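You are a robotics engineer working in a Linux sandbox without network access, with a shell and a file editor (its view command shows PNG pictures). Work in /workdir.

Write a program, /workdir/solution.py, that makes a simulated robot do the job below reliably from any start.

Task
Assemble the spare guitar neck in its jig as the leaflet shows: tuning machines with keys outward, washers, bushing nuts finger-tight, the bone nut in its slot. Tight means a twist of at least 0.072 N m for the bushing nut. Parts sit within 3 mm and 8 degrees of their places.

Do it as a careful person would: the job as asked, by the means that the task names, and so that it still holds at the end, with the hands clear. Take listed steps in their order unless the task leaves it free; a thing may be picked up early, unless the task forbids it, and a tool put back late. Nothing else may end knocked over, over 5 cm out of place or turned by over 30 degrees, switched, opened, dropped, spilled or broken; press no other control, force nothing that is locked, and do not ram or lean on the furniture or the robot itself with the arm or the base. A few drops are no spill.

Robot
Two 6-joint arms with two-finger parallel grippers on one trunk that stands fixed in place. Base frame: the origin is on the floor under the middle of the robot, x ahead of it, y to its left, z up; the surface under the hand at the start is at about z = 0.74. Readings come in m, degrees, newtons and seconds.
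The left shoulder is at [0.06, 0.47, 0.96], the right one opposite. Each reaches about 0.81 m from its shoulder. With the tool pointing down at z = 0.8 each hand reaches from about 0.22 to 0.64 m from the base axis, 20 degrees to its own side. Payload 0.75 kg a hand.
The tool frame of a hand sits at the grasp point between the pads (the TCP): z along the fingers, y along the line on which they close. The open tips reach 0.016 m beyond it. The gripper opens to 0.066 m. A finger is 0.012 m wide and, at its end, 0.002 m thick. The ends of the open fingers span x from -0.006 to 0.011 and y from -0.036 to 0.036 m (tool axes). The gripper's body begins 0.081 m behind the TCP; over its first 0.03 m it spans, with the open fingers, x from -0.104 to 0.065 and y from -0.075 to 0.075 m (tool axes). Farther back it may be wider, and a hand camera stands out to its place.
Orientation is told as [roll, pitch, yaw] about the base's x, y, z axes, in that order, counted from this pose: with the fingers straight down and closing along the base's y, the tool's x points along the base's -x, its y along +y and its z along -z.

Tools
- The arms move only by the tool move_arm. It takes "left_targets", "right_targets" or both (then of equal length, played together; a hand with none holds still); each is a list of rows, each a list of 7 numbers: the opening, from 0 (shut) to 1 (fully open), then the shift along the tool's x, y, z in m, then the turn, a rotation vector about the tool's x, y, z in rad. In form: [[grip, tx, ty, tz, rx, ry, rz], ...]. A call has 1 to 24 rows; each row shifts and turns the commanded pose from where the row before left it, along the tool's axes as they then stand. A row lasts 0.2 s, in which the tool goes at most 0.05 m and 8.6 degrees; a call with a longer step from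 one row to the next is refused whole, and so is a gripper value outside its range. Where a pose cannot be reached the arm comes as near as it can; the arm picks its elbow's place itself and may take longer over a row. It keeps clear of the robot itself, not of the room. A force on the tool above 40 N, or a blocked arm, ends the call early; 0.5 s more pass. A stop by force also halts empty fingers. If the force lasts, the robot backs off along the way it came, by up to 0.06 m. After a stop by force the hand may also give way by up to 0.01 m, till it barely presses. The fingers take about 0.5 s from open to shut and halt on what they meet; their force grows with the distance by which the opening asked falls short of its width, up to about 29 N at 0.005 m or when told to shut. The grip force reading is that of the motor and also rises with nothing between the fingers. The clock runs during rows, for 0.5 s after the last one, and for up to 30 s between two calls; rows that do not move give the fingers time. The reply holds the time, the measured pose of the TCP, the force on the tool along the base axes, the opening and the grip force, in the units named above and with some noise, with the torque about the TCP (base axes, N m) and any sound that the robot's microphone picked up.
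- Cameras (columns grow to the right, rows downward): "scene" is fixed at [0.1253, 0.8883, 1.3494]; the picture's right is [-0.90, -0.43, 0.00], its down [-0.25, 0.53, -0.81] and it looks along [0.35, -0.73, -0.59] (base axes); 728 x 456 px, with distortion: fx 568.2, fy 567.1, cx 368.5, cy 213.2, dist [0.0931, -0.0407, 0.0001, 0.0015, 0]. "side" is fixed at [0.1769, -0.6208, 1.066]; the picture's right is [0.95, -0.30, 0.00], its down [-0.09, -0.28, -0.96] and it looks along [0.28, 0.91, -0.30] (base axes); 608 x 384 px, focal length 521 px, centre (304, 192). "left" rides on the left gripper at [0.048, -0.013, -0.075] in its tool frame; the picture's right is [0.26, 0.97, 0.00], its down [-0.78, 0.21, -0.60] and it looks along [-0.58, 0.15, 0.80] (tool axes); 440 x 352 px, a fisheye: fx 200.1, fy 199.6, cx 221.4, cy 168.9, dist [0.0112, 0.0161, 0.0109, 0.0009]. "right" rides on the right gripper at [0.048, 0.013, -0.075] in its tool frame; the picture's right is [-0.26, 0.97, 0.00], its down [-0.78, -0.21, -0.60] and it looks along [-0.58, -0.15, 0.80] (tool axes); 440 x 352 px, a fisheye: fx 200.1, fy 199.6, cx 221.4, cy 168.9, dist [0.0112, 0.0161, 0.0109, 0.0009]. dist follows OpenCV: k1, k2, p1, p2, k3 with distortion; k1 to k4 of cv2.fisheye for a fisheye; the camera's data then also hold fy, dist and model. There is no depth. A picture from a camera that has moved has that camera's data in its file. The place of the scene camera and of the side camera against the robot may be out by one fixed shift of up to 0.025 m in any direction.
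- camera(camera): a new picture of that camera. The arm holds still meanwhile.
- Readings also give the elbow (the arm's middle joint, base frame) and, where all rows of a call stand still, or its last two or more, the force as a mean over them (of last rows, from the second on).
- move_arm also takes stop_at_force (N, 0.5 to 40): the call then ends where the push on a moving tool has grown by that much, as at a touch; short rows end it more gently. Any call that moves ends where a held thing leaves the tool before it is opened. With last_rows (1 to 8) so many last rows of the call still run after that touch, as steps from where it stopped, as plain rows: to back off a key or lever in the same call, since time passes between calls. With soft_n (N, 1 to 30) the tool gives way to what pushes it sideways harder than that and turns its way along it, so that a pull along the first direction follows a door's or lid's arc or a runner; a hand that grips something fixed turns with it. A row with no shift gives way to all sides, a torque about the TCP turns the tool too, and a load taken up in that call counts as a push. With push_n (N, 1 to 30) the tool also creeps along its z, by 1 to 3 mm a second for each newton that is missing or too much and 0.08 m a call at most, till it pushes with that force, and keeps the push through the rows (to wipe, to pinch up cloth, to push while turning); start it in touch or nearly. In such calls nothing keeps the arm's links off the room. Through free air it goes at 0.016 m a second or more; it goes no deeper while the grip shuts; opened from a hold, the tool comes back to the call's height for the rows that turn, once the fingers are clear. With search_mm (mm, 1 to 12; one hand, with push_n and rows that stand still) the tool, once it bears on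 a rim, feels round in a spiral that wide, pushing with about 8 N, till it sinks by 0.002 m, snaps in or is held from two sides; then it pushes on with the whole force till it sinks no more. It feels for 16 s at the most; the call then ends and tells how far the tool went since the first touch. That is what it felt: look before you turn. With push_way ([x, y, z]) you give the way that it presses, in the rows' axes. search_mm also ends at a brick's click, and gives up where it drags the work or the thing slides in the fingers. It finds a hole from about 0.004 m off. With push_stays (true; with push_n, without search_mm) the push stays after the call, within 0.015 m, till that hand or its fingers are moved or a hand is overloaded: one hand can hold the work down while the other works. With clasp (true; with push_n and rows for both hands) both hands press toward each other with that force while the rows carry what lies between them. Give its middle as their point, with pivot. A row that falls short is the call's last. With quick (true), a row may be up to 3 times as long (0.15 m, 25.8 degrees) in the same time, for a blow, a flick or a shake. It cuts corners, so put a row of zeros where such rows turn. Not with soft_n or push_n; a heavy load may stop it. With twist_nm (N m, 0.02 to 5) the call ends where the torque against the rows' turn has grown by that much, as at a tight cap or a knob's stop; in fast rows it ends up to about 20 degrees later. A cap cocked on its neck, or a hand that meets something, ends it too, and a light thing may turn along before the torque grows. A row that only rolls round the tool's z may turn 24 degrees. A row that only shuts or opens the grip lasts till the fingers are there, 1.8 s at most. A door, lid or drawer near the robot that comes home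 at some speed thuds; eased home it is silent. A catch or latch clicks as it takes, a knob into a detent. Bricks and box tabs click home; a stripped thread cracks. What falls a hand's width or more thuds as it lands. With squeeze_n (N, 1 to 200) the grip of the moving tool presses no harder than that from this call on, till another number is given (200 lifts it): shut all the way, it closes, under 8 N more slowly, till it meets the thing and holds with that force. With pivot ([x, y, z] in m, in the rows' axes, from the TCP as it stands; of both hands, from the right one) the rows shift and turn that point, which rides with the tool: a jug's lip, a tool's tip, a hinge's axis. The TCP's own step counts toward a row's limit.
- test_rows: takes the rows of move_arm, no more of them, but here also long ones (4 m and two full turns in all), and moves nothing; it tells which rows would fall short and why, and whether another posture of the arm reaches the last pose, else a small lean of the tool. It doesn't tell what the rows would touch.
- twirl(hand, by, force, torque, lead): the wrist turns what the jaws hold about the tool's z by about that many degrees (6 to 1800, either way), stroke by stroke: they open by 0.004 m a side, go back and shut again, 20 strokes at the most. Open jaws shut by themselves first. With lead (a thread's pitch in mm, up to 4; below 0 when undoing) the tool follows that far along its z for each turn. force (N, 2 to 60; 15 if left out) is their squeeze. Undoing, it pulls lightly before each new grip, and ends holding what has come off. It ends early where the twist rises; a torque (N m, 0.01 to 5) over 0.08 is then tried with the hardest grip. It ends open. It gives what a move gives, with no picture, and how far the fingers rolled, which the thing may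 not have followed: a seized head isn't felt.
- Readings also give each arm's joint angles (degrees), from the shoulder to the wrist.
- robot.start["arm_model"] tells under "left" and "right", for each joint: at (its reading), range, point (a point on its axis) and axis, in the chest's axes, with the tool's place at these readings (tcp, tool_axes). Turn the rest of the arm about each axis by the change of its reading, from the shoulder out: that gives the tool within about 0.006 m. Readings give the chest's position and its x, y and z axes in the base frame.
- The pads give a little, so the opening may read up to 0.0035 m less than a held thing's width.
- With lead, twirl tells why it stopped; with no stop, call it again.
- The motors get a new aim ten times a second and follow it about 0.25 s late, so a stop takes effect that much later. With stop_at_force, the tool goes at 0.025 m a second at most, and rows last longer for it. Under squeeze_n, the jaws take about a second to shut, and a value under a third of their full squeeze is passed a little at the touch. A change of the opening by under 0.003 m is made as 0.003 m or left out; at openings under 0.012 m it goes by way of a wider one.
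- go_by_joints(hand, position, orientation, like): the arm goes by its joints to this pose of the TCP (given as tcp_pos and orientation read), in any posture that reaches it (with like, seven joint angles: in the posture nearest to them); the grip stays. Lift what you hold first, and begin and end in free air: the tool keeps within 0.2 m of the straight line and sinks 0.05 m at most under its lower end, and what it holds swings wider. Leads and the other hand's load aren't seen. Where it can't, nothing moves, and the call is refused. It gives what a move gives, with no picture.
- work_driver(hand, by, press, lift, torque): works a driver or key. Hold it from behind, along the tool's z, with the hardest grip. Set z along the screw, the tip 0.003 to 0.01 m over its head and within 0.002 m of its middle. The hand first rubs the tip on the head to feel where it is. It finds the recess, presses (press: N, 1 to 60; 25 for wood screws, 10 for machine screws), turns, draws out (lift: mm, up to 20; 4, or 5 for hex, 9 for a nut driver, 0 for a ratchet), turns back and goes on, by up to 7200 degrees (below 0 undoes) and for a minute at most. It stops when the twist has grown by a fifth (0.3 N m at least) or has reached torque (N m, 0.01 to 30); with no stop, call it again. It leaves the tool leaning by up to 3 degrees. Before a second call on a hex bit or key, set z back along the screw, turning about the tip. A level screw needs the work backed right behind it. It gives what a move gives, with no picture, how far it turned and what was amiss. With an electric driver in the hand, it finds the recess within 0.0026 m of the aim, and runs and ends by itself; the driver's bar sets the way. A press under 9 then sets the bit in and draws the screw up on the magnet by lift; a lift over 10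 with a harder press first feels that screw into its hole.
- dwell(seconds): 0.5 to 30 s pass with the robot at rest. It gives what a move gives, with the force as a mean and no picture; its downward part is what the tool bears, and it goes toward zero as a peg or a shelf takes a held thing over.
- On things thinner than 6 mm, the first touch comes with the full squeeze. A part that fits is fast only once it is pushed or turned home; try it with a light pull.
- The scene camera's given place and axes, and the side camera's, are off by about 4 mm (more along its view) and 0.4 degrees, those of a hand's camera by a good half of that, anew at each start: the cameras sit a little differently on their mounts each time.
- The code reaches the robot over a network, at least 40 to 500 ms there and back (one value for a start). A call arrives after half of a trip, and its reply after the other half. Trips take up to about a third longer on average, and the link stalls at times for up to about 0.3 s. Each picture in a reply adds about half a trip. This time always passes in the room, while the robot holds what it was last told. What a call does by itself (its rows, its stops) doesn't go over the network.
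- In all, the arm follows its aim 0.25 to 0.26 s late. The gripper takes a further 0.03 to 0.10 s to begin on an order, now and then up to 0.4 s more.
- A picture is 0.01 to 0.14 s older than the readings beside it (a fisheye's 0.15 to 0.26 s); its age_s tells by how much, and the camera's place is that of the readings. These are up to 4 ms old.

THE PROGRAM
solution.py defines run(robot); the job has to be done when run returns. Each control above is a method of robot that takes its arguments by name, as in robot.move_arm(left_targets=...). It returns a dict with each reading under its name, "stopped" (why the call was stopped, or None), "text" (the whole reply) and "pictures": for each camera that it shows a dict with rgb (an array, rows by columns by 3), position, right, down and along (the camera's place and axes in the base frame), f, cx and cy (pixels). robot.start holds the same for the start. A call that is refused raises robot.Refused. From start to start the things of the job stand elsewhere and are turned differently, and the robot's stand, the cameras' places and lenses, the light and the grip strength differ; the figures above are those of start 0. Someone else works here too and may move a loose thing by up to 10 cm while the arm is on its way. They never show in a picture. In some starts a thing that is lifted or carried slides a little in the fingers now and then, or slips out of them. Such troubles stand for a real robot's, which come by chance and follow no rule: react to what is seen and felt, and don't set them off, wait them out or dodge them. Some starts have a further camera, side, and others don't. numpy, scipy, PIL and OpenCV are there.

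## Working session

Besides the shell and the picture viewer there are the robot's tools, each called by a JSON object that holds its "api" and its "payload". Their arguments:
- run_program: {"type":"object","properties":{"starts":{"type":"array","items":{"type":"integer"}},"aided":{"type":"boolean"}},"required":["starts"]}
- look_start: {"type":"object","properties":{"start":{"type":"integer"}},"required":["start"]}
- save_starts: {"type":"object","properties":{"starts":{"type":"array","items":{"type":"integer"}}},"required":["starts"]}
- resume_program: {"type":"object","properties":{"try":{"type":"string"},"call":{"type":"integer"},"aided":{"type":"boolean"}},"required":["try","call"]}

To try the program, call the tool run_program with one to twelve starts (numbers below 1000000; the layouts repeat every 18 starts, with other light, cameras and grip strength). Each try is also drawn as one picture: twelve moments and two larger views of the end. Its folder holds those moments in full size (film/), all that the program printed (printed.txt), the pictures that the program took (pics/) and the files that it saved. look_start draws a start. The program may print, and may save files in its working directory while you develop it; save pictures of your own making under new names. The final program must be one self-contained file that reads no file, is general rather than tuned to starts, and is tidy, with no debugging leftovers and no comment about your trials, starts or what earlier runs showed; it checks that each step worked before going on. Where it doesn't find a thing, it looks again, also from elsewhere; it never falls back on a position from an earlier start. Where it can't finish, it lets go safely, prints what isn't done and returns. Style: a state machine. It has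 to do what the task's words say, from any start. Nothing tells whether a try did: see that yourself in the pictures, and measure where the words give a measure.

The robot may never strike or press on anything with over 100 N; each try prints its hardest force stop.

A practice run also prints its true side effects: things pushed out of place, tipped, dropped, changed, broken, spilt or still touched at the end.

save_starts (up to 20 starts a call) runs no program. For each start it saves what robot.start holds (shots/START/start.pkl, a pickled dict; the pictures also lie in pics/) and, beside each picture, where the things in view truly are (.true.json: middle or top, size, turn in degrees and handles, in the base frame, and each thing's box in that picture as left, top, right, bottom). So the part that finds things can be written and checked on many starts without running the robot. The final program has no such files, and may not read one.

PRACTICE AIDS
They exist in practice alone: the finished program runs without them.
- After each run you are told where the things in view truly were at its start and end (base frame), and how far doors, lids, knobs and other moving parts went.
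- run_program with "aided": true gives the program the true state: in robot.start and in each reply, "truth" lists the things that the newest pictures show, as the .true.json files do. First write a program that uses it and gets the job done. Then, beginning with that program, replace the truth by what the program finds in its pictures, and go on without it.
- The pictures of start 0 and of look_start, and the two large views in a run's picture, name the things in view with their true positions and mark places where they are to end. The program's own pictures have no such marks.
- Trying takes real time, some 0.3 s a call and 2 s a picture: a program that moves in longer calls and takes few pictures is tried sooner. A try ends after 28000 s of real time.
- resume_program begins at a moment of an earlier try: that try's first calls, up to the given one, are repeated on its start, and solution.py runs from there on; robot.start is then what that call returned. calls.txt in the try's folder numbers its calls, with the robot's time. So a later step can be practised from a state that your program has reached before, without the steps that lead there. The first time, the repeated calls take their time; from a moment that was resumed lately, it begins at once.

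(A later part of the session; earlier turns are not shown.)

```bash
cd /workdir && cat src/a_geometry.py src/b_kit.py
```

```text
"""Assemble the spare guitar neck in its jig.

Lengths are in millimetres and poses are 4 x 4 matrices. The world frame is the jig's: its origin lies on the
table under the middle of the pocket plate, y points to the heel's cradle and z up.
"""
import copy
import functools
import itertools

import cv2
import numpy as np
from scipy.optimize import linear_sum_assignment
from scipy.spatial.transform import Rotation

X, Y, Z = np.eye(3)


class Trouble(Exception):
    """A step did not work out; it may be tried again."""


class Stopped(Trouble):
    """The robot ended a move early."""


class Missing(Trouble):
    """No part of the kind that comes next is known."""


# ---------------------------------------------------------------- poses

def shift(x=0.0, y=0.0, z=0.0):
    pose = np.eye(4)
    pose[:3, 3] = x, y, z
    return pose


def turn(axis, degrees):
    pose = np.eye(4)
    pose[:3, :3] = cv2.Rodrigues(np.radians(degrees) * np.asarray(axis, float))[0]
    return pose


def inverse(pose):
    result = np.eye(4)
    result[:3, :3] = pose[:3, :3].T
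    result[:3, 3] = -pose[:3, 3] @ pose[:3, :3]
    return result


def carry(pose, points):
    return np.asarray(points, float) @ pose[:3, :3].T + pose[:3, 3]


def nudge(pose, step):
    """Shift a pose and turn it about its own origin; the six numbers are along the outer axes."""
    result = pose.copy()
    result[:3, :3] = cv2.Rodrigues(np.asarray(step[3:], float))[0] @ pose[:3, :3]
    result[:3, 3] += step[:3]
    return result


def step_between(start, end):
    """The step with which nudge takes start to end."""
    return np.r_[end[:3, 3] - start[:3, 3], Rotation.from_matrix(end[:3, :3] @ start[:3, :3].T).as_rotvec()]


def heading(pose):
    return np.degrees(np.arctan2(pose[1, 0], pose[0, 0]))


def tilt_of(pose):
    return np.degrees(np.arccos(np.clip(pose[2, 2], -1, 1)))


def wrap(degrees, period=360.0):
    return (degrees + period / 2) % period - period / 2


def upright(x, y, z, yaw=0.0):
    return shift(x, y, z) @ turn(Z, yaw)


def pointing(yaw, lean):
    """A tool that points down and, by lean degrees, toward yaw. The fingers close across that way."""
    return turn(Z, yaw) @ turn(Y, 180 - lean)


def norm(vectors):
    return np.linalg.norm(vectors, axis=-1)


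# ---------------------------------------------------------------- pictures

def sample(image, pixels, interpolation):
    flat = np.asarray(pixels, np.float32).reshape(-1, 2)
    padded = np.resize(flat, (-(-len(flat) // 512), 512, 2))
    values = cv2.remap(image, padded, None, interpolation, borderMode=cv2.BORDER_REPLICATE)
    return values.reshape(-1, 3)[:len(flat)].reshape(np.shape(pixels)[:-1] + (3,))


class Picture:
    """One picture with its lens and the pose of its camera."""

    def __init__(self, data):
        self.image = np.asarray(data['rgb'], np.float32)
        self.focal = np.array([data['f'], data.get('fy', data['f'])])
        self.centre = np.array([data['cx'], data['cy']]) - 0.5
        self.fisheye = data.get('model') == 'fisheye'
        self.distortion = data.get('dist', [0.0] * 5)
        self.pose = shift(*1000 * np.array(data['position']))
        self.pose[:3, :3] = Rotation.from_matrix(np.array([data['right'], data['down'], data['along']]).T).as_matrix()
        rows, columns = np.indices(self.image.shape[:2])
        self.clear = np.hypot(columns - self.centre[0], rows - self.centre[1]) < (
            1.11 * self.focal[0] if self.fisheye else np.inf)
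        self.gain = self._gain()

    @property
    def eye(self):
        return self.pose[:3, 3]

    def _gain(self):
        """Logarithm of the exposure and colour cast, read off the pale table."""
        pixels = self.image[::3, ::3].reshape(-1, 3)
        logs = np.log(pixels + 8)
        warmth, light = logs[:, 0] - logs[:, 2], logs.mean(1)
        pale = (light > np.percentile(light, 60)) & (warmth > -0.1) & (warmth < 0.42) & (pixels.max(1) < 250)
        if pale.sum() < 100:
            return np.zeros(3)
        pale &= (warmth >= np.percentile(warmth[pale], 30)) & (light >= np.percentile(light[pale], 30))
        return np.median(logs[pale], 0) - COLOURS['table']

    def _bend(self, angle):
        k, square = self.distortion, angle * angle
        return 1 + square * (k[0] + square * (k[1] + square * (k[2] + square * k[3])))

    def project(self, points, pose=None):
        pose = self.pose if pose is None else pose
        local = (np.asarray(points, float) - pose[:3, 3]) @ pose[:3, :3]
        if self.fisheye:
            radius = norm(local[..., :2]) + 1e-9
            angle = np.arctan2(radius, local[..., 2])
            return local[..., :2] * (angle * self._bend(angle) / radius)[..., None] * self.focal + self.centre
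        flat = np.clip(local[..., :2] / np.maximum(local[..., 2:], 1e-6), -1, 1)
        square = (flat * flat).sum(-1, keepdims=True)
        return flat * (1 + square * (self.distortion[0] + square * self.distortion[1])) * self.focal + self.centre

    def rays(self, pixels):
        """Directions of sight through pixels of a hand's camera."""
        flat = (np.asarray(pixels, float) - self.centre) / self.focal
        radius = norm(flat) + 1e-9
        angle = radius
        for _ in range(5):
            angle = radius / self._bend(np.minimum(angle, 1.5))
        local = np.concatenate([flat * (np.sin(angle) / radius)[..., None], np.cos(angle)[..., None]], -1)
        return local @ self.pose[:3, :3].T

    def on_level(self, pixels, height):
        rays = self.rays(pixels)
        return self.eye + rays * ((height - self.eye[2]) / rays[..., 2:])

    def read(self, pixels):
        """Colours at pixels, in an array of their shape."""
        return np.maximum(sample(self.image, pixels, cv2.INTER_CUBIC), 0)

    def _tensor(self):
        logs = cv2.GaussianBlur(np.log(self.image + 30), (0, 0), 0.6)
        logs = cv2.resize(logs, None, fx=2, fy=2, interpolation=cv2.INTER_CUBIC)
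        right, down = (cv2.Sobel(logs, -1, *order, scale=0.25) for order in ((1, 0), (0, 1)))
        return np.stack([(right * right).mean(2), (right * down).mean(2), (down * down).mean(2)], -1)

    def clutter(self):
        """How strongly edges run in all directions near each pixel, as they do on a small part."""
        tensor = cv2.GaussianBlur(cv2.resize(self._tensor, None, fx=0.5, fy=0.5, interpolation=cv2.INTER_AREA), (0, 0), 3)
        right, both, down = tensor.transpose(2, 0, 1)
        return np.sqrt(np.maximum((right + down) / 2 - np.hypot((right - down) / 2, both), 0))

    def view_of(self, points):
        """How well the picture shows these points: the nearer and the steeper, the better."""
        rays = self.eye - points
        return self.shows(self.project(points)) * (rays[..., 2] / norm(rays)) ** 6 * (200 / norm(rays)) ** 2

    def edges(self, pixels):
        """Products of the slopes of brightness at pixels: right by right, right by down and down by down."""
        return sample(self._tensor, 2 * pixels + 0.5, cv2.INTER_LINEAR)

    def balance(self, colours):
        """Logarithms of colours, freed from exposure and cast."""
        return np.log(colours + 8) - self.gain

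    def shows(self, pixels, border=3):
        height, width = self.clear.shape
        columns, rows = np.rint(pixels[..., 0]).astype(int), np.rint(pixels[..., 1]).astype(int)
        inside = (columns >= border) & (columns < width - border) & (rows >= border) & (rows < height - border)
        return inside & self.clear[np.clip(rows, 0, height - 1), np.clip(columns, 0, width - 1)]

    def gradient(self, points, normals, pose=None):
        """How far the image of each point goes along its normal for a step of one mm along x, y and z."""
        pixels = self.project(points, pose)
        return np.stack([((self.project(points + 0.01 * axis, pose) - pixels) * normals).sum(-1) * 100
                         for axis in (X, Y, Z)], -1)


def colour_distance(logs, expected):
    """Squared distance of balanced colours, which forgives shade more than hue."""
    difference = logs - expected
    shade = difference.mean(-1)
    return ((difference - shade[..., None]) ** 2).sum(-1) / 0.16 ** 2 + (shade / 0.55) ** 2


def summit(values, index):
    """Where, between the samples, the peak near index lies in each row of values."""
    rows = np.arange(len(index))
    before, peak, after = values[rows, index - 1], values[rows, index], values[rows, index + 1]
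    return index + np.clip(0.5 * (before - after) / np.minimum(before - 2 * peak + after, -1e-6), -1, 1)


# ---------------------------------------------------------------- the kit's shapes

COLOURS = {name: np.log(np.array(rgb) + 8.0) for name, rgb in dict(
    table=(215, 205, 180), jig=(135, 90, 60), board=(180, 120, 65), plate=(58, 84, 138), maple=(238, 192, 118),
    rosewood=(78, 52, 46), felt=(36, 92, 52), hole=(60, 52, 48), plank=(125, 85, 45)).items()}

POSTS = [(x, y) for x in (23.0, -23.0) for y in (40.0, 0.0, -40.0)]
PLATE_TOP, POCKET_FLOOR, POCKET_HALF = 22.0, 19.4, 10.3
BOARD_TOP, PEG_SHOULDER, PEDESTAL = 7.7, 16.0, 15.3
REST_TOP = 22.0
HEAD_THICKNESS = 12.8
NECK_SEATED = shift(z=31.0)
SLOT, SLOT_FLOOR, LIP_TOP, FRETBOARD_TOP = (95.0, 100.3), 18.0, 21.2, 23.5


def pocket_pose(post):
    return upright(*post, POCKET_FLOOR, 0 if post[0] > 0 else 180)


def rectangle(x0, x1, y0, y1):
    return np.array([[x0, y0], [x1, y0], [x1, y1], [x0, y1]], float)


def circle(radius, count=12):
    angles = np.arange(count) * 2 * np.pi / count
    return radius * np.c_[np.cos(angles), np.sin(angles)]


class Prism:
    """An upright convex prism; a pit is one that is cut into the top of its host."""

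    def __init__(self, outline, bottom, top, material=None, edges='', host=None):
        self.outline, self.bottom, self.top = np.asarray(outline, float), bottom, top
        self.material, self.host = material, host
        sides = np.roll(self.outline, -1, 0) - self.outline
        walls = np.c_[sides[:, 1], -sides[:, 0], np.zeros(len(sides))] / norm(sides)[:, None]
        self.normals = np.r_[[Z, -Z], walls]
        self.levels = np.r_[top, -bottom, (walls[:, :2] * self.outline).sum(1)]
        self.upper, self.lower = (np.c_[self.outline, np.full(len(sides), level)] for level in (top, bottom))
        pairs = {'t': (self.upper, np.roll(self.upper, -1, 0)), 'b': (self.lower, np.roll(self.lower, -1, 0)),
                 'v': (self.lower, self.upper)}
        self.edges = [edge for kind in edges for edge in zip(*pairs[kind])]

    def crossing(self, eye, rays):
        """Distance and face at which each ray enters, and the same where it leaves."""
        slope = rays @ self.normals.T
        distance = (self.levels - self.normals @ eye) / np.where(np.abs(slope) < 1e-12, 1e-12, slope)
        entries, exits = np.where(slope < 0, distance, -np.inf), np.where(slope >= 0, distance, np.inf)
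        return entries.max(1), entries.argmax(1), exits.min(1), exits.argmin(1)


class Body:
    """A rigid thing made of prisms, with points strewn along the edges by which it is tracked.

    Its details count only as obstacles.
    """

    def __init__(self, prisms, details=()):
        self.prisms, self.pose = prisms, np.eye(4)
        self.solids = [prism for prism in prisms if prism.host is None] + list(details)
        self.corners = np.concatenate([np.r_[prism.lower, prism.upper] for prism in self.solids])
        points, ways = [np.zeros((0, 3))], [np.zeros((0, 3))]
        for start, end in (edge for prism in prisms for edge in prism.edges):
            count = int(np.ceil(norm(end - start)))
            points.append(start + (end - start) * (np.arange(count)[:, None] + 0.5) / count)
            ways.append(np.tile((end - start) / count, (count, 1)))
        self.points, self.ways = np.concatenate(points), np.concatenate(ways)


def make_jig():
    plate = Prism(rectangle(-40, 40, -62, 62), 10, PLATE_TOP, 'plate', 'tbv')
    pocket = rectangle(-POCKET_HALF, POCKET_HALF, -POCKET_HALF, POCKET_HALF)
    return Body([Prism(rectangle(-42, 42, -79.8, 582.2), 0, 10, 'jig', 'tbv'), plate,
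                 Prism(rectangle(-40, 40, 511, 560.5), 10, 29.4, 'felt', 'tbv'),
                 Prism(rectangle(-40, -32.7, 511, 560.5), 29.4, 42.6, 'jig', 'tbv'),
                 Prism(rectangle(32.7, 40, 511, 560.5), 29.4, 42.6, 'jig', 'tbv')]
                + [Prism(pocket + post, POCKET_FLOOR, PLATE_TOP, 'plate', 'tb', plate) for post in POSTS])


def make_board():
    """The parts board with its brass pins, its stepped pegs and the bone nut's pedestal."""
    rows = np.arange(-75, 106, 36)
    return Body([Prism(rectangle(-40, 40, -145, 145), 0, BOARD_TOP, 'board', 'tbv')],
                [Prism(circle(radius, 8) + (x, y), BOARD_TOP, top) for y in rows
                 for x, radius, top in ((-20, 2.3, 16), (20, 5.5, PEG_SHOULDER), (20, 3.3, 21))]
                + [Prism(rectangle(-9, 9, -118, -108), BOARD_TOP, 15)])


def make_neck():
    """The neck's origin lies under the headstock, in the middle of its six holes."""
    half = [(25.5, -83.4), (38.2, -66.2), (38.8, -15), (37.3, 57.8), (21.8, 89.8)]
    head = Prism([(0, -90.2)] + half + [(-x, y) for x, y in half[::-1]], 0, HEAD_THICKNESS, 'maple', 'tb')
    fretboard = [(21, SLOT[1]), (27.7, 570.7), (-27.7, 570.7), (-21, SLOT[1])]
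    shaft = [(21, 89.8)] + fretboard[1:3] + [(-21, 89.8)]
    return Body([head, Prism(fretboard, SLOT_FLOOR, FRETBOARD_TOP, 'rosewood', 't'), Prism(shaft, 6, SLOT_FLOOR, 'maple'),
                 Prism(rectangle(-21, 21, 91.5, SLOT[0]), SLOT_FLOOR, LIP_TOP, 'rosewood')])


def make_rest():
    return Body([Prism(rectangle(-33, 33, 60, 87), 0, REST_TOP, 'felt'),
                 Prism(rectangle(-33, 33, 510, 540), 0, REST_TOP, 'felt'),
                 Prism(rectangle(-21, 21, 85, 515), 0, 6, 'plank')])


def clearance(points, room, bodies):
    """How much more room than they need the points have from the bodies, up to 10 mm."""
    least = 10.0
    for body in bodies:
        local = carry(inverse(body.pose), points)
        low, high = local.min(0) - 16, local.max(0) + 16
        for prism in body.solids:
            if (prism.upper.max(0) > low).all() and (prism.lower.min(0) < high).all():
                least = min(least, ((local @ prism.normals.T - prism.levels).max(1) - room).min())
    return least


def trace(bodies, eye, rays):
    """Number of the face that each ray meets (0 for the table), its colour and its distance."""
    distance = np.where(rays[:, 2] < -1e-3, eye[2] / np.maximum(-rays[:, 2], 1e-3), np.inf)
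    face, colour = np.zeros(len(rays), int), np.tile(COLOURS['table'], (len(rays), 1))
    numbers = {}
    for body in bodies:
        local_eye, local_rays = carry(inverse(body.pose), eye), rays @ body.pose[:3, :3]
        for prism in body.prisms:
            numbers[prism] = number = 32 * (len(numbers) + 1)
            if prism.host is None:
                near, entry, far, _ = prism.crossing(local_eye, local_rays)
                met = (near < far) & (near > 0) & (near < distance)
                distance[met], face[met] = near[met], number + entry[met]
                colour[met] = COLOURS[prism.material] - 0.45 * (entry[met, None] > 0)
            else:
                over = np.flatnonzero(face == numbers[prism.host])
                near, entry, far, way_out = prism.crossing(local_eye, local_rays[over])
                met = (near < far) & (entry == 0)
                face[over[met]] = number + way_out[met] * (prism.material != 'hole')
                colour[over[met]] = COLOURS[prism.material] - 0.2 - 0.6 * (way_out[met, None] > 1)
    return face, colour, distance


def visible_edges(picture, bodies, spacing=5.0, room=3.0):
    """Points on the bodies' edges that the picture should show well, with the colours on either side."""
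    points = np.concatenate([carry(body.pose, body.points) for body in bodies])
    ways = np.concatenate([body.ways @ body.pose[:3, :3].T for body in bodies])
    owner = np.concatenate([np.full(len(body.points), index) for index, body in enumerate(bodies)])
    pixels = picture.project(points)
    along = picture.project(points + ways) - pixels
    length = norm(along) + 1e-9
    chosen = np.diff(np.floor(np.cumsum(np.minimum(length, spacing)) / spacing), prepend=-1) > 0
    chosen &= picture.shows(pixels, 5)
    points, owner, pixels = points[chosen], owner[chosen], pixels[chosen]
    normals = along[chosen, ::-1] / length[chosen, None] * [-1, 1]
    across = np.array([-room, -room / 2, -0.15, 0.15, room / 2, room])
    rays = picture.rays(pixels[:, None] + across[:, None] * normals[:, None]).reshape(-1, 3)
    face, colour, distance = trace(bodies, picture.eye, rays)
    face, colour, distance = face.reshape(-1, 6), colour.reshape(-1, 6, 3), distance.reshape(-1, 6)
    good = (face[:, :3] == face[:, 2:3]).all(1) & (face[:, 3:] == face[:, 3:4]).all(1) & (face[:, 2] != face[:, 3])
    good &= np.abs(colour[:, 1] - colour[:, 4]).max(1) > 0.1
    good &= np.abs(distance[:, 2:4].min(1) - norm(points - picture.eye)) < 5
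    return points[good], owner[good], pixels[good], normals[good], colour[good, 1], colour[good, 4]


def match_edges(picture, pixels, normals, before, after, reach):
    """How far along its normal each edge is found, and how much that is to be trusted."""
    across = np.arange(-reach - 3, reach + 3.01, 0.5)
    line = pixels[:, None] + across[:, None] * normals[:, None]
    sideways = 1.5 * (normals[:, ::-1] * [1, -1])[:, None]
    profile = (picture.read(line - sideways) + picture.read(line) + picture.read(line + sideways)) / 3
    logs = picture.balance(profile)

    def mean(values, offsets):
        return sum(values[:, 6 + offset:len(across) - 6 + offset] for offset in offsets) / len(offsets)

    first, second = mean(logs, (-5, -4, -3)), mean(logs, (3, 4, 5))
    likeness = np.exp(-0.25 * (colour_distance(first, before[:, None]) + colour_distance(second, after[:, None])))
    change = (after - before)[:, None]
    likeness *= np.clip(((second - first) * change).sum(2) / (change ** 2).sum(2) / 0.6, 0, 1)
    way = np.exp(after) - np.exp(before)
    slope = ((mean(profile, (1, 2)) - mean(profile, (-2, -1))) * (way / norm(way)[:, None])[:, None]).sum(2)
    inner, places = slope[:, 1:-1], across[7:-7]
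    peaks = (inner > slope[:, :-2]) & (inner >= slope[:, 2:]) & (inner > 4)
    score = peaks * likeness[:, 1:-1] * np.sqrt(np.maximum(inner, 0)) * np.exp(-0.5 * (places / (0.8 * reach)) ** 2)
    best, rows = score.argmax(1) + 1, np.arange(len(pixels))
    trust = np.minimum(1, 2 * likeness[rows, best]) * np.clip(slope[rows, best] / 25, 0.1, 1)
    trust *= (score.max(1) > 0) & (likeness[rows, best] > 0.12)
    return across[6] + 0.5 * summit(slope, best), trust


def align(picture, bodies, covariance):
    """Move the camera and the bodies, whose steps have this covariance, till their edges lie on the picture's.

    Returns the steps, the information that the picture gave on them and the share of each body's edges that fit.
    """
    starts = [picture.pose] + [body.pose for body in bodies]
    prior = np.linalg.inv(covariance + 1e-12 * np.eye(len(covariance)))
    steps, reach, rounds = np.zeros(len(prior)), None, 0
    while rounds < 2:
        points, owner, pixels, normals, before, after = visible_edges(picture, bodies)
        if len(points) < 12:
            return steps, 0 * prior, [(0, 0)] * len(bodies)
        slope = picture.gradient(points, normals)
        jacobian = np.hstack([-slope, -np.cross(points - picture.eye, slope)]
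                             + [np.c_[slope, np.cross(points - body.pose[:3, 3], slope)] * (owner == index)[:, None]
                                for index, body in enumerate(bodies)])
        spread = np.percentile(np.sqrt(((jacobian @ covariance) * jacobian).sum(1)), 90)
        reach = np.clip(round(3 * spread), 3, 30) if reach is None else max(round(0.6 * reach), 3)
        rounds += reach == 3
        found, trust = match_edges(picture, pixels, normals, before, after, reach)
        change = np.zeros(len(prior))
        for scale in np.geomspace(reach, max(0.5, reach / 6), 8):
            weights = trust / (1 + ((found - jacobian @ change) / scale) ** 2) ** 2 / scale ** 2
            information = jacobian.T @ (jacobian * weights[:, None])
            change = np.linalg.solve(information + prior, jacobian.T @ (weights * found) - prior @ steps)
        steps = steps + change
        for index, thing in enumerate([picture] + bodies):
            thing.pose = nudge(starts[index], steps[6 * index:6 * index + 6])
    fits = (trust > 0) & (np.abs(found - jacobian @ change) < 0.8)
    return steps, information, [(fits[owner == index].sum(), (owner == index).sum()) for index in range(len(bodies))]


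def likeness_map(pictures, points, material):
    """How much the pictures show a material's colour at these points."""
    sums, weights = 0.3 * 0.02, 0.02
    for picture in pictures:
        pixels = picture.project(points)
        weight = picture.view_of(points) if picture.fisheye else picture.shows(pixels)
        sums = sums + weight * np.exp(-0.25 * colour_distance(picture.balance(picture.read(pixels)), COLOURS[material]))
        weights = weights + weight
    return (sums / weights).astype(np.float32)


def table_grid(area, cell):
    return np.stack(np.meshgrid(np.arange(area[0], area[1], cell), np.arange(area[2], area[3], cell), [0.0],
                                indexing='ij'), -1)[:, :, 0]


def search_body(pictures, body, level, area, yaws, taken=(), cell=4.0):
    """Slide and turn the colours of a body's top faces over the pictures, past the places that other bodies take.

    Returns the score and the pose of the best place.
    """
    grid = table_grid(area, cell)
    solids = sorted((prism for prism in body.prisms if prism.host is None and prism.edges), key=lambda prism: prism.top)
    free = surface(grid, taken) == 0
    layers = [likeness_map(pictures, grid, 'table')]
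    layers += [likeness_map(pictures, grid + (level + prism.top) * Z, prism.material) * free for prism in solids]
    corners = np.concatenate([prism.upper for prism in solids])
    middle = (corners.min(0) + corners.max(0)) / 2 * [1, 1, 0]

    def best_place(yaw):
        pose = turn(Z, yaw) @ shift(*-middle)
        half = np.ceil(np.abs(carry(pose, corners)[:, :2]).max(0) / cell).astype(int) + 4
        labels = np.zeros(2 * half + 1, np.uint8)
        for index, prism in enumerate(solids):
            outline = np.rint(16 * (carry(pose, prism.upper)[:, :2] / cell + half)[:, ::-1]).astype(np.int32)
            cv2.fillConvexPoly(labels, outline, index + 1, shift=4)
        masks = [(labels == 0) & (cv2.dilate(labels, np.ones((7, 7))) > 0)]
        masks += [labels == index + 1 for index in range(len(solids))]
        shares, score = np.sqrt([mask.sum() for mask in masks]), 1.0
        for layer, mask, share in zip(layers, masks, shares):
            mean = cv2.filter2D(layer, -1, mask.astype(np.float32) / max(share ** 2, 1), borderType=cv2.BORDER_CONSTANT)
            score = score * (np.maximum(mean, 0) + 0.02) ** (share / shares.sum())
        return float(score.max()), shift(*grid[np.unravel_index(score.argmax(), score.shape)] + level * Z) @ pose

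    rough = max(map(best_place, yaws), key=lambda entry: entry[0])
    return max(map(best_place, heading(rough[1]) + np.arange(-3, 3.1, 0.5)), key=lambda entry: entry[0])


def surface(points, bodies):
    """Height of the bodies' tops, or of the table, under these points."""
    heights = np.zeros(np.shape(points)[:-1])
    for body in bodies:
        local = carry(inverse(body.pose), points)
        for prism in body.prisms:
            if prism.host is None:
                inside = (local @ prism.normals[2:].T - prism.levels[2:]).max(-1) < 0
                heights = np.maximum(heights, inside * (body.pose[2, 3] + prism.top))
    return heights
```

```bash
cd /workdir && cat src/c_hand.py
```

```text
# ---------------------------------------------------------------- the arms' and hands' build

SIDES = {'left': -1, 'right': 1}
UPPER_ARM, FOREARM, HAND_LENGTH = np.array([60.0, 0.0, 300.0]), 300.0, 199.5
JOINT_RANGE = np.radians([(-170, 170), (-100, 68), (20, 155), (-80, 80), (17, 118), (-164, 164)])
FULL_OPENING = 66.0
TIP_Z, TIP_X = 15.8, (-1.5, 8.3)
TIP, TIP_CORNERS = np.array([np.mean(TIP_X), 0.0, TIP_Z]), [(x, 0.0, TIP_Z) for x in TIP_X]
HAND_CORNERS = np.array([(-104, 0, -81), (65, 0, -81), (0, -75, -81), (0, 75, -81), (0, 0, 0)], float)
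DOWN = pointing(0, 0)


def shoulder(side):
    return np.array([60.0, -470.0 * SIDES[side], 960.0])


def links(side, joints):
    """Poses of the six links in the base frame, each with its origin on its joint's axis."""
    angles = np.degrees(joints)
    frames = [shift(*shoulder(side)) @ turn(Z, angles[0])]
    for offset, axis, angle in zip((0 * Z, UPPER_ARM, FOREARM * Z, 0 * Z, 0 * Z), (Y, Y, Z, Y, Z), angles[1:]):
        frames.append(frames[-1] @ shift(*offset) @ turn(axis, angle))
    return frames


def forward(side, joints):
    return links(side, joints)[-1] @ shift(z=HAND_LENGTH)


def backward(side, pose):
    """Joint angles for a tool pose in the base frame, with the arm stretched out where it is too far."""
    wrist = pose[:3, 3] - HAND_LENGTH * pose[:3, 2] - shoulder(side)
    upper, crook = norm(UPPER_ARM), np.arctan2(UPPER_ARM[0], UPPER_ARM[2])
    bend = np.arccos(np.clip((wrist @ wrist - upper ** 2 - FOREARM ** 2) / (2 * upper * FOREARM), -1, 1))
    swing = np.arctan2(wrist[1], wrist[0])
    lift = np.arctan2(norm(wrist[:2]), wrist[2]) - np.arctan2(FOREARM * np.sin(bend), upper + FOREARM * np.cos(bend))
    rest = (turn(Z, np.degrees(swing)) @ turn(Y, np.degrees(lift + bend)))[:3, :3].T @ pose[:3, :3]
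    return np.array([swing, lift - crook, bend + crook, np.arctan2(rest[1, 2], rest[0, 2]),
                     np.arccos(np.clip(rest[2, 2], -1, 1)), np.arctan2(rest[2, 1], -rest[2, 0])])


def weight_torques(side, joints, load):
    """What the arm's own weight and a load in kg put on each joint, in N m."""
    frames = links(side, joints)
    masses = [(1, 0.8, 0.65 * UPPER_ARM), (2, 0.75, 0.55 * FOREARM * Z), (5, 0.9, np.array([-10.0, 0, 80])),
              (5, load, HAND_LENGTH * Z)]
    torques = np.zeros(6)
    for link, mass, centre in masses:
        place = carry(frames[link], centre)
        for joint in range(1, link + 1):
            lever, axis = place - frames[joint][:3, 3], frames[joint][:3, 2 if joint in (3, 5) else 1]
            torques[joint] += 9.81e-3 * mass * (lever[0] * axis[1] - lever[1] * axis[0])
    return torques


def finger_point(sign, opening, depth, front, outer):
    """A point on one of a finger's four long edges, depth behind its tip, in tool axes."""
    depth = np.asarray(depth, float)
    x = TIP_X[1] + 0.197 * depth if front else TIP_X[0] - 0.36 * depth
    y = opening / 2 + (2 + 0.44 * depth if outer else 0.1 * depth)
    return np.stack([x, sign * y, TIP_Z - depth], -1)


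def finger_outline(opening):
    """Points along the fingers' outline as the hand's own camera sees it, and directions that keep the finger on the right."""
    points, ways = [], []
    share = np.linspace(0.12, 0.88, 12)[:, None]
    for sign in (-1, 1):
        for start, end in ((finger_point(sign, opening, 0, True, False), finger_point(sign, opening, 0, False, False)),
                           finger_point(sign, opening, (0, 45), False, False),
                           finger_point(sign, opening, (22, 0), True, True)):
            points.append(start + (end - start) * share)
            ways.append(np.tile(sign * (start - end) / norm(end - start), (len(share), 1)))
    return np.concatenate(points), np.concatenate(ways)


def hide_fingers(picture, tool, opening):
    """Mark the part of a hand's picture that its own fingers cover."""
    covered = np.zeros(picture.clear.shape, np.uint8)
    for sign in (-1, 1):
        wedge = np.concatenate([finger_point(sign, opening, np.linspace(0, 100, 12), front, outer)
                                for front in (True, False) for outer in (True, False)])
        knuckle = [(x, sign * (opening / 2 + y), z) for x, z in ((20, -32), (24, -40), (24, -90)) for y in (4, 18, 30)]
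        for points in (wedge[wedge[:, 2] > -35], wedge[wedge[:, 2] < -25], knuckle):
            pixels = np.rint(picture.project(carry(tool, points))).astype(np.int32)
            cv2.fillConvexPoly(covered, cv2.convexHull(pixels), 1)
    picture.clear &= cv2.dilate(covered, np.ones((5, 5))) == 0


@functools.lru_cache(64)
def hand_points(side, opening):
    """Points on the outside of the hand, in tool axes, and the room that each needs."""
    depths = np.r_[0:16:2, 16:100:5]
    points = [finger_point(sign, opening, depths, front, outer) * share
              + finger_point(sign, opening, depths, not front, outer) * (1 - share)
              for sign in (-1, 1) for outer in (True, False) for front, share in ((True, 1), (True, 0.5), (False, 1))]
    lens = 13 * SIDES[side]
    for x, y, z in (((20, 30), (-opening / 2 - 32, opening / 2 + 32), (-60, -30)), ((-25, 25), (-75, 75), (-125, -81)),
                    ((-104, -55), (-24, 24), (-125, -81)), ((33, 65), (lens - 17, lens + 17), (-105, -70))):
        ticks = [np.linspace(low, high, int((high - low) / 9) + 2) for low, high in (x, y, z)]
        box = np.stack(np.meshgrid(*ticks), -1).reshape(-1, 3)
        points.append(box[((box == box.min(0)) | (box == box.max(0))).any(1)])
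    points = np.concatenate(points)
    return points, np.clip((TIP_Z - points[:, 2]) / 12, 0, 6)


# ---------------------------------------------------------------- where the hands truly are

class Calibration:
    """Kalman filter for the errors of both arms and for the poses of the things that are tracked.

    Each arm has offsets and sag at its joints, a shifted base, a shifted camera and a small local error, which
    fades as the arm goes away from where it last took a picture.
    """

    OFFSET, SAG, BASE, MOUNT, LOCAL = (slice(6 * index, 6 * index + 6) for index in range(5))
    SPREAD = np.r_[np.radians([0.4, 0.7, 0.7, 1.2, 2.5, 3.5]), np.radians([1e-3, 0.05, 0.1, 0.5, 0.5, 0.5]),
                   6, 3, 3, np.radians([0.3, 0.3, 0.3]), 2.5, 2.5, 2.5, np.radians([0.25, 0.25, 0.25]),
                   0.35, 0.35, 0.35, np.radians([0.09, 0.09, 0.09])]

    def __init__(self, start, bodies):
        self.bodies, self.base = bodies, shift(z=-740)
        self.errors = {side: np.zeros(30) for side in SIDES}
        self.rows = {'left': slice(0, 30), 'right': slice(30, 60)}
        self.last_look = {side: np.zeros(6) for side in SIDES}
        self.loads = {side: 0.0 for side in SIDES}
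        self.mounts = {side: inverse(read_pose(start, side)) @ Picture(start['pictures'][side]).pose for side in SIDES}
        self.covariance = np.diag(np.r_[self.SPREAD, self.SPREAD, np.zeros(6 * len(bodies))] ** 2)

    def set_origin(self, origin):
        """Make a roughly known pose the origin of the world."""
        self.base = inverse(origin) @ self.base
        for axis, spread in ((0, 30), (1, 30), (2, 5), (5, np.radians(5))):
            common = np.zeros(len(self.covariance))
            for side in SIDES:
                step = spread * np.eye(6)[axis]
                common[self.rows[side]][self.BASE] = step + np.r_[np.cross(step[3:], self._root(side)[:3, 3]), 0, 0, 0]
            self.covariance += np.outer(common, common)

    def loosen(self, body, spread):
        """Forget what was learnt of a body's pose; it is now known to this spread in mm and degrees."""
        rows = 60 + 6 * self.bodies.index(body) + np.arange(6)
        self.covariance[rows], self.covariance[:, rows] = 0, 0
        self.covariance[rows, rows] = np.r_[spread[:3], np.radians(spread[3:])] ** 2

    def shoulder(self, side):
        return self._root(side)[:3, 3] + self.errors[side][self.BASE][:3]

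    def _root(self, side):
        return self.base @ shift(*shoulder(side))

    def _stand(self, side, errors):
        return nudge(self._root(side), errors[self.BASE]) @ shift(*-shoulder(side))

    def to_base(self, side):
        return inverse(self._stand(side, self.errors[side]))

    def torques(self, side, joints):
        return weight_torques(side, joints, self.loads[side])

    def _fading(self, side, joints):
        return np.exp(-norm(joints - self.last_look[side]) / 0.6)

    def tool(self, side, joints, errors=None, torques=None):
        """True pose of the tool when the joints read thus."""
        errors = self.errors[side] if errors is None else errors
        torques = self.torques(side, joints) if torques is None else torques
        true_joints = joints + errors[self.OFFSET] + errors[self.SAG] * torques
        return nudge(self._stand(side, errors) @ forward(side, true_joints),
                     errors[self.LOCAL] * self._fading(side, joints))

    def joints(self, side, pose, exact=True):
        """What the joints read when the tool truly has this pose."""
        errors, to_base = self.errors[side], self.to_base(side)
        joints = backward(side, to_base @ pose) - errors[self.OFFSET]
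        if exact:
            sag = errors[self.SAG] * self.torques(side, joints)
            local = errors[self.LOCAL] * self._fading(side, joints - sag)
            joints = backward(side, to_base @ nudge(pose, -local)) - errors[self.OFFSET] - sag
        return joints

    def mount(self, side, errors=None):
        return nudge(self.mounts[side], (self.errors[side] if errors is None else errors)[self.MOUNT])

    def camera(self, side, joints, errors=None, torques=None):
        return self.tool(side, joints, errors, torques) @ self.mount(side, errors)

    def _camera_jacobian(self, side, joints):
        torques = self.torques(side, joints)
        now = self.camera(side, joints, None, torques)
        jacobian = np.zeros((6, len(self.covariance)))
        for index, step in enumerate(np.diag(1e-3 * self.SPREAD)):
            moved = self.camera(side, joints, self.errors[side] + step, torques)
            jacobian[:, self.rows[side].start + index] = step_between(now, moved) / step[index]
        return jacobian

    def _correct(self, change):
        for side in SIDES:
            self.errors[side] = self.errors[side] + change[self.rows[side]]

    def _sharpen(self, jacobian, information):
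        across = self.covariance @ jacobian.T
        gain = np.linalg.solve(np.eye(len(jacobian)) + information @ jacobian @ across, information)
        self.covariance = self.covariance - across @ gain @ across.T
        self.covariance = (self.covariance + self.covariance.T) / 2

    def _arrive(self, side, joints):
        """Let the local error fade on the way to a new picture."""
        rows = np.arange(len(self.covariance))[self.rows[side]][self.LOCAL]
        fading = 0.97 * self._fading(side, joints)
        self.errors[side][self.LOCAL] *= fading
        self.covariance[rows] *= fading
        self.covariance[:, rows] *= fading
        self.covariance[rows, rows] += (1 - fading ** 2) * self.SPREAD[self.LOCAL] ** 2
        self.last_look[side] = joints

    def absorb_points(self, picture, points, pixels, spread):
        """Learn from points of the world that a hand's picture shows at these pixels."""
        side, joints = picture.side, picture.joints
        self._arrive(side, joints)
        camera = self._camera_jacobian(side, joints)
        picture.pose = self.camera(side, joints)
        slopes = np.concatenate([picture.gradient(points, axis) for axis in np.eye(2)])
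        levers = np.tile(points - picture.eye, (2, 1))
        jacobian = -np.c_[slopes, np.cross(levers, slopes)] @ camera
        self._sharpen(jacobian, np.eye(len(jacobian)) / spread ** 2)
        self._correct(self.covariance @ jacobian.T @ (pixels - picture.project(points)).T.ravel() / spread ** 2)
        picture.pose = self.camera(side, joints)

    def absorb_edges(self, picture, bodies):
        """Learn from the edges of these bodies in a hand's picture. Returns how many fit and were due, by body."""
        side, joints = picture.side, picture.joints
        self._arrive(side, joints)
        identity = np.eye(len(self.covariance))
        jacobian = np.concatenate([self._camera_jacobian(side, joints)]
                                  + [identity[60 + 6 * self.bodies.index(body):][:6] for body in bodies])
        covariance = jacobian @ self.covariance @ jacobian.T + 1e-12 * np.eye(len(jacobian))
        picture.pose, starts = self.camera(side, joints), [body.pose for body in bodies]
        steps, information, fits = align(picture, bodies, covariance)
        fitting, due = np.sum(fits, 0)
        if fitting < max(25, 0.35 * due):
            for body, start in zip(bodies, starts):
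                body.pose = start
            picture.pose = self.camera(side, joints)
            return {}
        gain = self.covariance @ jacobian.T @ np.linalg.inv(covariance)
        self._correct(gain @ steps)
        for _ in range(2):
            self._correct(gain[:, :6] @ step_between(self.camera(side, joints), picture.pose))
        self._sharpen(jacobian, information / 4)
        return dict(zip(bodies, fits))

    def absorb_fingers(self, side, views):
        """Learn how the camera sits against the fingers from pictures of them."""
        mount, prior = self.mount(side), np.diag(self.SPREAD[self.MOUNT] ** -2.0)
        steps = np.zeros(6)
        for reach in (12, 8, 5, 3, 2, 2):
            pose, rows, found = nudge(mount, steps), [], []
            for picture in views:
                points, ways = finger_outline(picture.opening)
                pixels = picture.project(points, pose)
                along = picture.project(points + 0.1 * ways, pose) - pixels
                normals = along[:, ::-1] * [-1, 1] / norm(along)[:, None]
                across = np.arange(-reach - 1, reach + 1.01, 0.25)
                light = picture.read(pixels[:, None] + across[:, None] * normals[:, None]).mean(2)
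                slope = (light[:, :-6] - light[:, 6:]) * (light[:, 6:] < 110)
                best = slope[:, 1:-1].argmax(1) + 1
                sharp = slope.max(1) > 30
                gradient = picture.gradient(points, normals, pose)
                rows.append(-np.c_[gradient, np.cross(points - pose[:3, 3], gradient)][sharp])
                found.append((across[3] + 0.25 * summit(slope, best))[sharp])
            rows, found, change = np.concatenate(rows), np.concatenate(found), np.zeros(6)
            for scale in np.geomspace(reach, reach / 5, 6):
                weights = 1 / (1 + ((found - rows @ change) / scale) ** 2) ** 2 / scale ** 2
                information = rows.T @ (rows * weights[:, None])
                change = np.linalg.solve(information + prior, rows.T @ (weights * found) - prior @ steps)
            steps = steps + change
        if (np.abs(found - rows @ change) < 0.5).sum() < 25 * len(views):
            return False
        jacobian = np.eye(len(self.covariance))[self.rows[side]][self.MOUNT]
        across = self.covariance @ jacobian.T
        self._correct(across @ np.linalg.solve(jacobian @ across, steps))
        self._sharpen(jacobian, information / (2 * len(views)))
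        return True


def read_pose(reply, side):
    pose = shift(*1000 * np.array(reply[side + '_tcp_pos']))
    pose[:3, :3] = Rotation.from_euler('xyz', reply[side + '_orientation'], degrees=True).as_matrix() @ DOWN[:3, :3]
    return pose
```

```bash
cd /workdir && cat src/d_arm.py
```

```text
# ---------------------------------------------------------------- moving an arm

SAFE_HEIGHT, APPROACH = 80.0, 15.0
SHORTEST_REACH, LONGEST_REACH = 140.0, 597.0
GAZE = np.array([-0.2, 0.0, 0.98])
ROW_SHIFT, ROW_TURN = 42.0, np.radians(7.8)


class Friction:
    """How far each joint comes to rest from its command, by its load and the way it last went; learnt as it goes."""

    def __init__(self):
        self.terms = np.radians([(0, 0, -0.28, 0), (0, 0.14, -0.28, -0.058), (0, 0.14, -0.3, -0.058),
                                 (0, 0.7, -0.2, 0), (0, 0.7, -0.22, 0), (0, 0.7, -0.35, 0)])
        spreads = np.radians([(0.1, 0, 0.1, 0)] + [(0.2, 0.02, 0.15, 0.015)] * 2 + [(0.1, 0.3, 0.1, 0.1)] * 3)
        self.covariance = np.array([np.diag(spread ** 2) for spread in spreads])

    @staticmethod
    def _features(torques, ways):
        return np.c_[np.ones(6), torques, ways, ways * np.abs(torques)]

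    def lag(self, torques, ways):
        return (self.terms * self._features(torques, ways)).sum(1)

    def learn(self, torques, ways, lag, moved):
        surprise = np.clip(lag - self.lag(torques, ways), -0.006, 0.006)
        for joint, features in enumerate(self._features(torques, ways)):
            if moved[joint]:
                covariance = self.covariance[joint] + np.diag(np.radians([0.02, 0, 0.01, 0]) ** 2)
                gain = covariance @ features / (features @ covariance @ features + np.radians(0.08) ** 2)
                self.terms[joint] += gain * surprise[joint]
                self.covariance[joint] = covariance - np.outer(gain, features @ covariance)


class Arm:
    """One arm, moved by the true pose of its tool in the world.

    While it has a load, held is that load's pose in the hand and width what the fingers read when they took it.
    """

    SLACK = np.radians([0.02, 0.02, 0.04, 0.12, 0.1, 0.2])
    RAMP = np.radians([0.3, 0.3, 0.5, 0.6, 0.6, 1.0])

    def __init__(self, robot, side, calibration):
        self.robot, self.side, self.calibration = robot, side, calibration
        self.friction, self.ways = Friction(), np.zeros(6)
        self.command, self.grip = read_pose(robot.start, side), 1.0
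        self.load, self.held, self.width, self.calls = None, np.eye(4), 0.0, 0
        self._note(robot.start)

    def _note(self, reply):
        self.reply = reply
        self.aimed = self.joints = backward(self.side, read_pose(reply, self.side))
        self.opening = 1000 * reply[self.side + '_gripper_width']

    @property
    def pose(self):
        return self.calibration.tool(self.side, self.joints)

    @property
    def load_pose(self):
        return self.pose @ self.held

    def holds(self):
        return self.load is not None and abs(self.opening - self.width) < 2.5

    def reaches(self, pose):
        if self.stretch(pose) > LONGEST_REACH:
            return False
        corners = carry(self.calibration.to_base(self.side) @ pose, HAND_CORNERS) - shoulder(self.side)
        in_stand = (corners @ (1, 0, 0.6) < 43) & (corners[:, 2] < -92)
        if in_stand.any() or norm(corners[:, :2]).min() < SHORTEST_REACH:
            return False
        joints = self.calibration.joints(self.side, pose, exact=False)
        return bool((joints > JOINT_RANGE[:, 0]).all() and (joints < JOINT_RANGE[:, 1]).all())

    def stretch(self, pose):
        """Distance from the shoulder to the wrist."""
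        return norm(pose[:3, 3] - HAND_LENGTH * pose[:3, 2] - self.calibration.shoulder(self.side))

    def bearing(self, point):
        """Direction from the shoulder to a point, seen from above."""
        way = np.asarray(point)[:2] - self.calibration.shoulder(self.side)[:2]
        return np.degrees(np.arctan2(way[1], way[0]))

    def least_lean(self, poses_for):
        """The smallest lean of the tool with which it reaches all the poses that poses_for gives for that lean."""
        return next((lean for lean in range(0, 46, 2) if all(map(self.reaches, poses_for(lean)))), np.inf)

    def within_reach(self, pose):
        """The pose, drawn toward the shoulder as far as the arm's length asks."""
        excess = max(self.stretch(pose) - LONGEST_REACH, 0.0)
        way = pose[:3, 3] - HAND_LENGTH * pose[:3, 2] - self.calibration.shoulder(self.side)
        return shift(*-1.05 * excess * way[:2] / norm(way[:2])) @ pose

    def rows_to(self, commands, opening=None):
        """Rows that take the command through these joint angles, split where a step is too long."""
        self.grip = self.grip if opening is None else opening / FULL_OPENING
        rows = []
        for joints in commands:
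            start, goal = backward(self.side, self.command), forward(self.side, joints)
            step = step_between(self.command, goal)
            count = int(max(norm(step[:3]) / ROW_SHIFT, norm(step[3:]) / ROW_TURN)) + 1
            for index in range(1, count + 1):
                pose = goal if index == count else forward(self.side, start + (joints - start) * index / count)
                step = step_between(np.eye(4), inverse(self.command) @ pose)
                rows.append([self.grip, *map(float, step[:3] / 1000), *map(float, step[3:])])
                self.command = pose
        return rows

    def still(self, count):
        return [[self.grip, 0.0, 0.0, 0.0, 0.0, 0.0, 0.0]] * count

    def send(self, rows, **options):
        for first in range(0, len(rows), 24):
            self.calls += 1
            self._note(self.robot.move_arm(**{self.side + '_targets': rows[first:first + 24]}, **options))
            if self.reply['stopped']:
                reason = self.reply['stopped']
                self.stay()
                raise Stopped(reason)

    def stay(self):
        """Command the arm to remain where it is, without pressing on anything."""
        self.ways = np.zeros(6)
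        lag = self.friction.lag(self.calibration.torques(self.side, self.joints), self.ways)
        try:
            self.anchor(forward(self.side, self.joints - lag))
        except self.robot.Refused:
            self.command = read_pose(self.reply, self.side)

    def anchor(self, command):
        """Give the robot the command in absolute terms, so that both sides agree on it."""
        angles = Rotation.from_matrix(command[:3, :3] @ DOWN[:3, :3].T).as_euler('xyz', degrees=True)
        self._note(self.robot.go_by_joints(hand=self.side, position=[float(value) for value in command[:3, 3] / 1000],
                                           orientation=[float(angle) for angle in angles],
                                           like=self.reply[self.side + '_joint angles']))
        self.command, self.calls = command, 0

    def commands_for(self, path, onward=False):
        """Commands under which the joints, with their sag and friction, read as on this path.

        On an onward move, joints that keep their direction also keep the lag that they have.
        """
        held, commands = self.aimed, []
        rest = held - backward(self.side, self.command) - self.friction.lag(self.calibration.torques(self.side, held), self.ways)
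        for joints in path:
            change = joints - held
            steady = (change * self.ways > 0) & (onward | (rest == 0))
            moving = steady | (np.abs(change) > self.SLACK)
            self.ways = np.where(moving, np.sign(change), self.ways)
            held, rest = np.where(moving, joints, held), np.where(moving & ~steady, 0.0, rest)
            commands.append(held - self.friction.lag(self.calibration.torques(self.side, held), self.ways) - rest)
        return commands

    def follow(self, path, opening=None, free=True, pause=1, lead=0, **options):
        """Take the joints along a path, lead rows after the fingers. A move through free air teaches the friction."""
        before, rows = self.joints, self.rows_to(self.commands_for(path), opening)
        self.send(self.still(lead) + rows + self.still(pause), **options)
        if free:
            self._learn(before)
        else:
            self.aimed = path[-1]

    def _learn(self, before):
        self.friction.learn(self.calibration.torques(self.side, self.joints), self.ways,
                            self.joints - backward(self.side, self.command),
                            (self.joints - before) * self.ways > 3 * self.SLACK)

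    def line(self, start, end, pace=30.0):
        """Joint angles along a straight line between two poses, pace mm apart at the most."""
        step = step_between(start, end)
        count = int(max(norm(step[:3]) / pace, norm(step[3:]) / np.radians(pace / 4.5))) + 1
        return [self.calibration.joints(self.side, self.within_reach(nudge(start, step * index / count)))
                for index in range(1, count + 1)]

    def eased(self, path):
        """The path with a slow end, which makes the joints come to rest alike each time."""
        change = path[-1] - (path[-2] if len(path) > 1 else self.aimed)
        ramp = np.clip(change, -self.RAMP, self.RAMP)
        return path[:-1] + [path[-1] - ramp * share for share in (1, 2 / 3, 1 / 3, 0)]

    def slide(self, pose, opening=None, pace=30.0):
        self.follow(self.eased(self.line(self.calibration.tool(self.side, self.aimed), pose, pace)), opening)

    def work(self, poses, opening=None, pace=4.0, **options):
        """Aim the tool along poses while it touches something; the soft joints press by what it falls short."""
        starts = [self.calibration.tool(self.side, self.aimed)] + poses[:-1]
        path = [joints for start, end in zip(starts, poses) for joints in self.line(start, end, pace)]
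        self.follow(path, opening, False, **options)

    def sink(self, pose, pace=2.0):
        """Go on slowly, straight down from a landing."""
        path = self.line(shift(z=(self.pose - pose)[2, 3]) @ pose, pose, pace)
        self.send(self.rows_to(self.commands_for(path, onward=True)) + self.still(1))

    def standoff(self, pose, height=APPROACH, point=TIP):
        """A pose above this one, turned about a point of the tool so that every joint has to move on the way down.

        Joints that have just moved some way come to rest most alike.
        """
        centre = carry(pose, point)
        axis = carry(turn(Z, self.bearing(centre)), (1, -1, 1))
        return shift(*centre + height * Z) @ turn(axis, 0.2 * height) @ shift(*-centre) @ pose

    def glide(self, pose, free=True):
        """A short move, which the robot makes in one smooth sweep."""
        before, commands = self.joints, self.commands_for([self.calibration.joints(self.side, pose)])
        try:
            self.anchor(forward(self.side, commands[0]))
            self.send(self.still(1))
        except self.robot.Refused:
            self.send(self.rows_to(commands) + self.still(1))
        if free:
            self._learn(before)

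    def approach(self, pose, point=TIP):
        """Come to rest just above a pose, with every joint already on its way there."""
        if self.stretch(pose) > LONGEST_REACH + 6:
            raise Trouble(f'the {self.side} arm does not reach that far')
        first = self.standoff(pose, APPROACH, point)
        if norm(step_between(self.pose, first) * [1, 1, 1, 200, 200, 200]) > 5:
            self.glide(first)
        self.glide(self.standoff(pose, APPROACH / 2, point))

    def land(self, pose, tolerance=0.7, press=0.0, tries=4):
        """Come down on a pose from above, anew till the readings put the fingertips within tolerance.

        With press, the tool aims that much deeper, so as to be sure to touch what lies there.
        """
        aim = shift(z=-press) @ pose
        for attempt in range(tries):
            self.approach(aim)
            self.glide(aim, free=False)
            miss = carry(self.pose, TIP) - carry(pose, TIP)
            if norm([miss[0], miss[1], 0.5 * (miss[2] - np.clip(miss[2], -press, 0))]) < tolerance * (1 + attempt / 4):
                break
            aim = shift(*-0.4 * np.clip(miss, -2, 2) * [1, 1, not press and miss[2] < 2]) @ aim
        return miss

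    def aloft(self, pose):
        """The pose, raised till the hand and its load pass over everything on the table."""
        lowest = carry(pose, hand_points(self.side, self.opening)[0])[:, 2].min()
        if self.load is not None:
            lowest = min(lowest, carry(pose @ self.held, self.load.corners)[:, 2].min())
        return self.within_reach(shift(z=max(SAFE_HEIGHT - lowest, 0.0)) @ pose)

    def travel(self, pose, opening=None, pace=36.0):
        """Go up, across at a safe height and down to a pose."""
        if self.calls > 12 and norm(self.aloft(self.pose)[:3, 3] - self.pose[:3, 3]) < 1:
            self.anchor(self.command)
        start, end = self.aloft(self.pose), self.aloft(pose)
        path = self.line(self.pose, start, pace) if start[2, 3] > self.pose[2, 3] + 1 else []
        first, last = (self.calibration.joints(self.side, each) for each in (start, end))
        count = int(max(norm(end[:3, 3] - start[:3, 3]) / pace, np.abs(last - first).max() / np.radians(pace / 5))) + 1
        for index in range(1, count + 1):
            between = self.calibration.tool(self.side, first + (last - first) * index / count)
            path.append(self.calibration.joints(self.side, self.aloft(between)))
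        if end[2, 3] > pose[2, 3] + 1:
            path += self.line(end, pose, pace * 0.6)
        self.follow(self.eased(path), opening)

    def bear(self, mass):
        """From now on the hand carries this mass in kg."""
        self.calibration.loads[self.side] = mass
        self.ways = np.zeros(6)

    def gazing(self, point, distance, yaw, lean):
        """The pose of a leaning tool from which its camera sees a point between the fingers."""
        tool = pointing(yaw, lean)
        return shift(*point - carry(tool, self.calibration.mount(self.side)[:3, 3] + distance * GAZE)) @ tool

    def vantage(self, point, distance, yaw):
        """A pose from which the camera sees a point as steeply and as near that yaw as it can."""
        turned = wrap(self.bearing(point) - yaw)
        for _, share, lean in sorted((abs(lean + 8) + 0.4 * abs(share * turned), share, lean)
                                     for share in (0, 0.5, 1) for lean in range(-24, 49, 4)):
            pose = self.gazing(point, distance, yaw + share * turned, lean)
            if self.reaches(pose) and self.aloft(pose)[2, 3] < pose[2, 3] + 15:
                return self.aloft(pose)
        return None

    def watch(self, point, distance, yaw, opening=FULL_OPENING):
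        """Take the camera to see a point; tells whether it could."""
        pose = self.vantage(np.asarray(point, float), distance, yaw)
        if pose is not None:
            self.travel(pose, opening)
        return pose is not None

    def set_opening(self, opening, **options):
        self.grip = opening / FULL_OPENING
        self.send(self.still(3), **options)

    def picture(self):
        picture = Picture(self.robot.camera(camera=self.side)['pictures'][self.side])
        picture.side, picture.joints, picture.opening = self.side, self.joints, self.opening
        picture.pose = self.calibration.camera(self.side, self.joints)
        hide_fingers(picture, self.pose, self.opening)
        return picture
```

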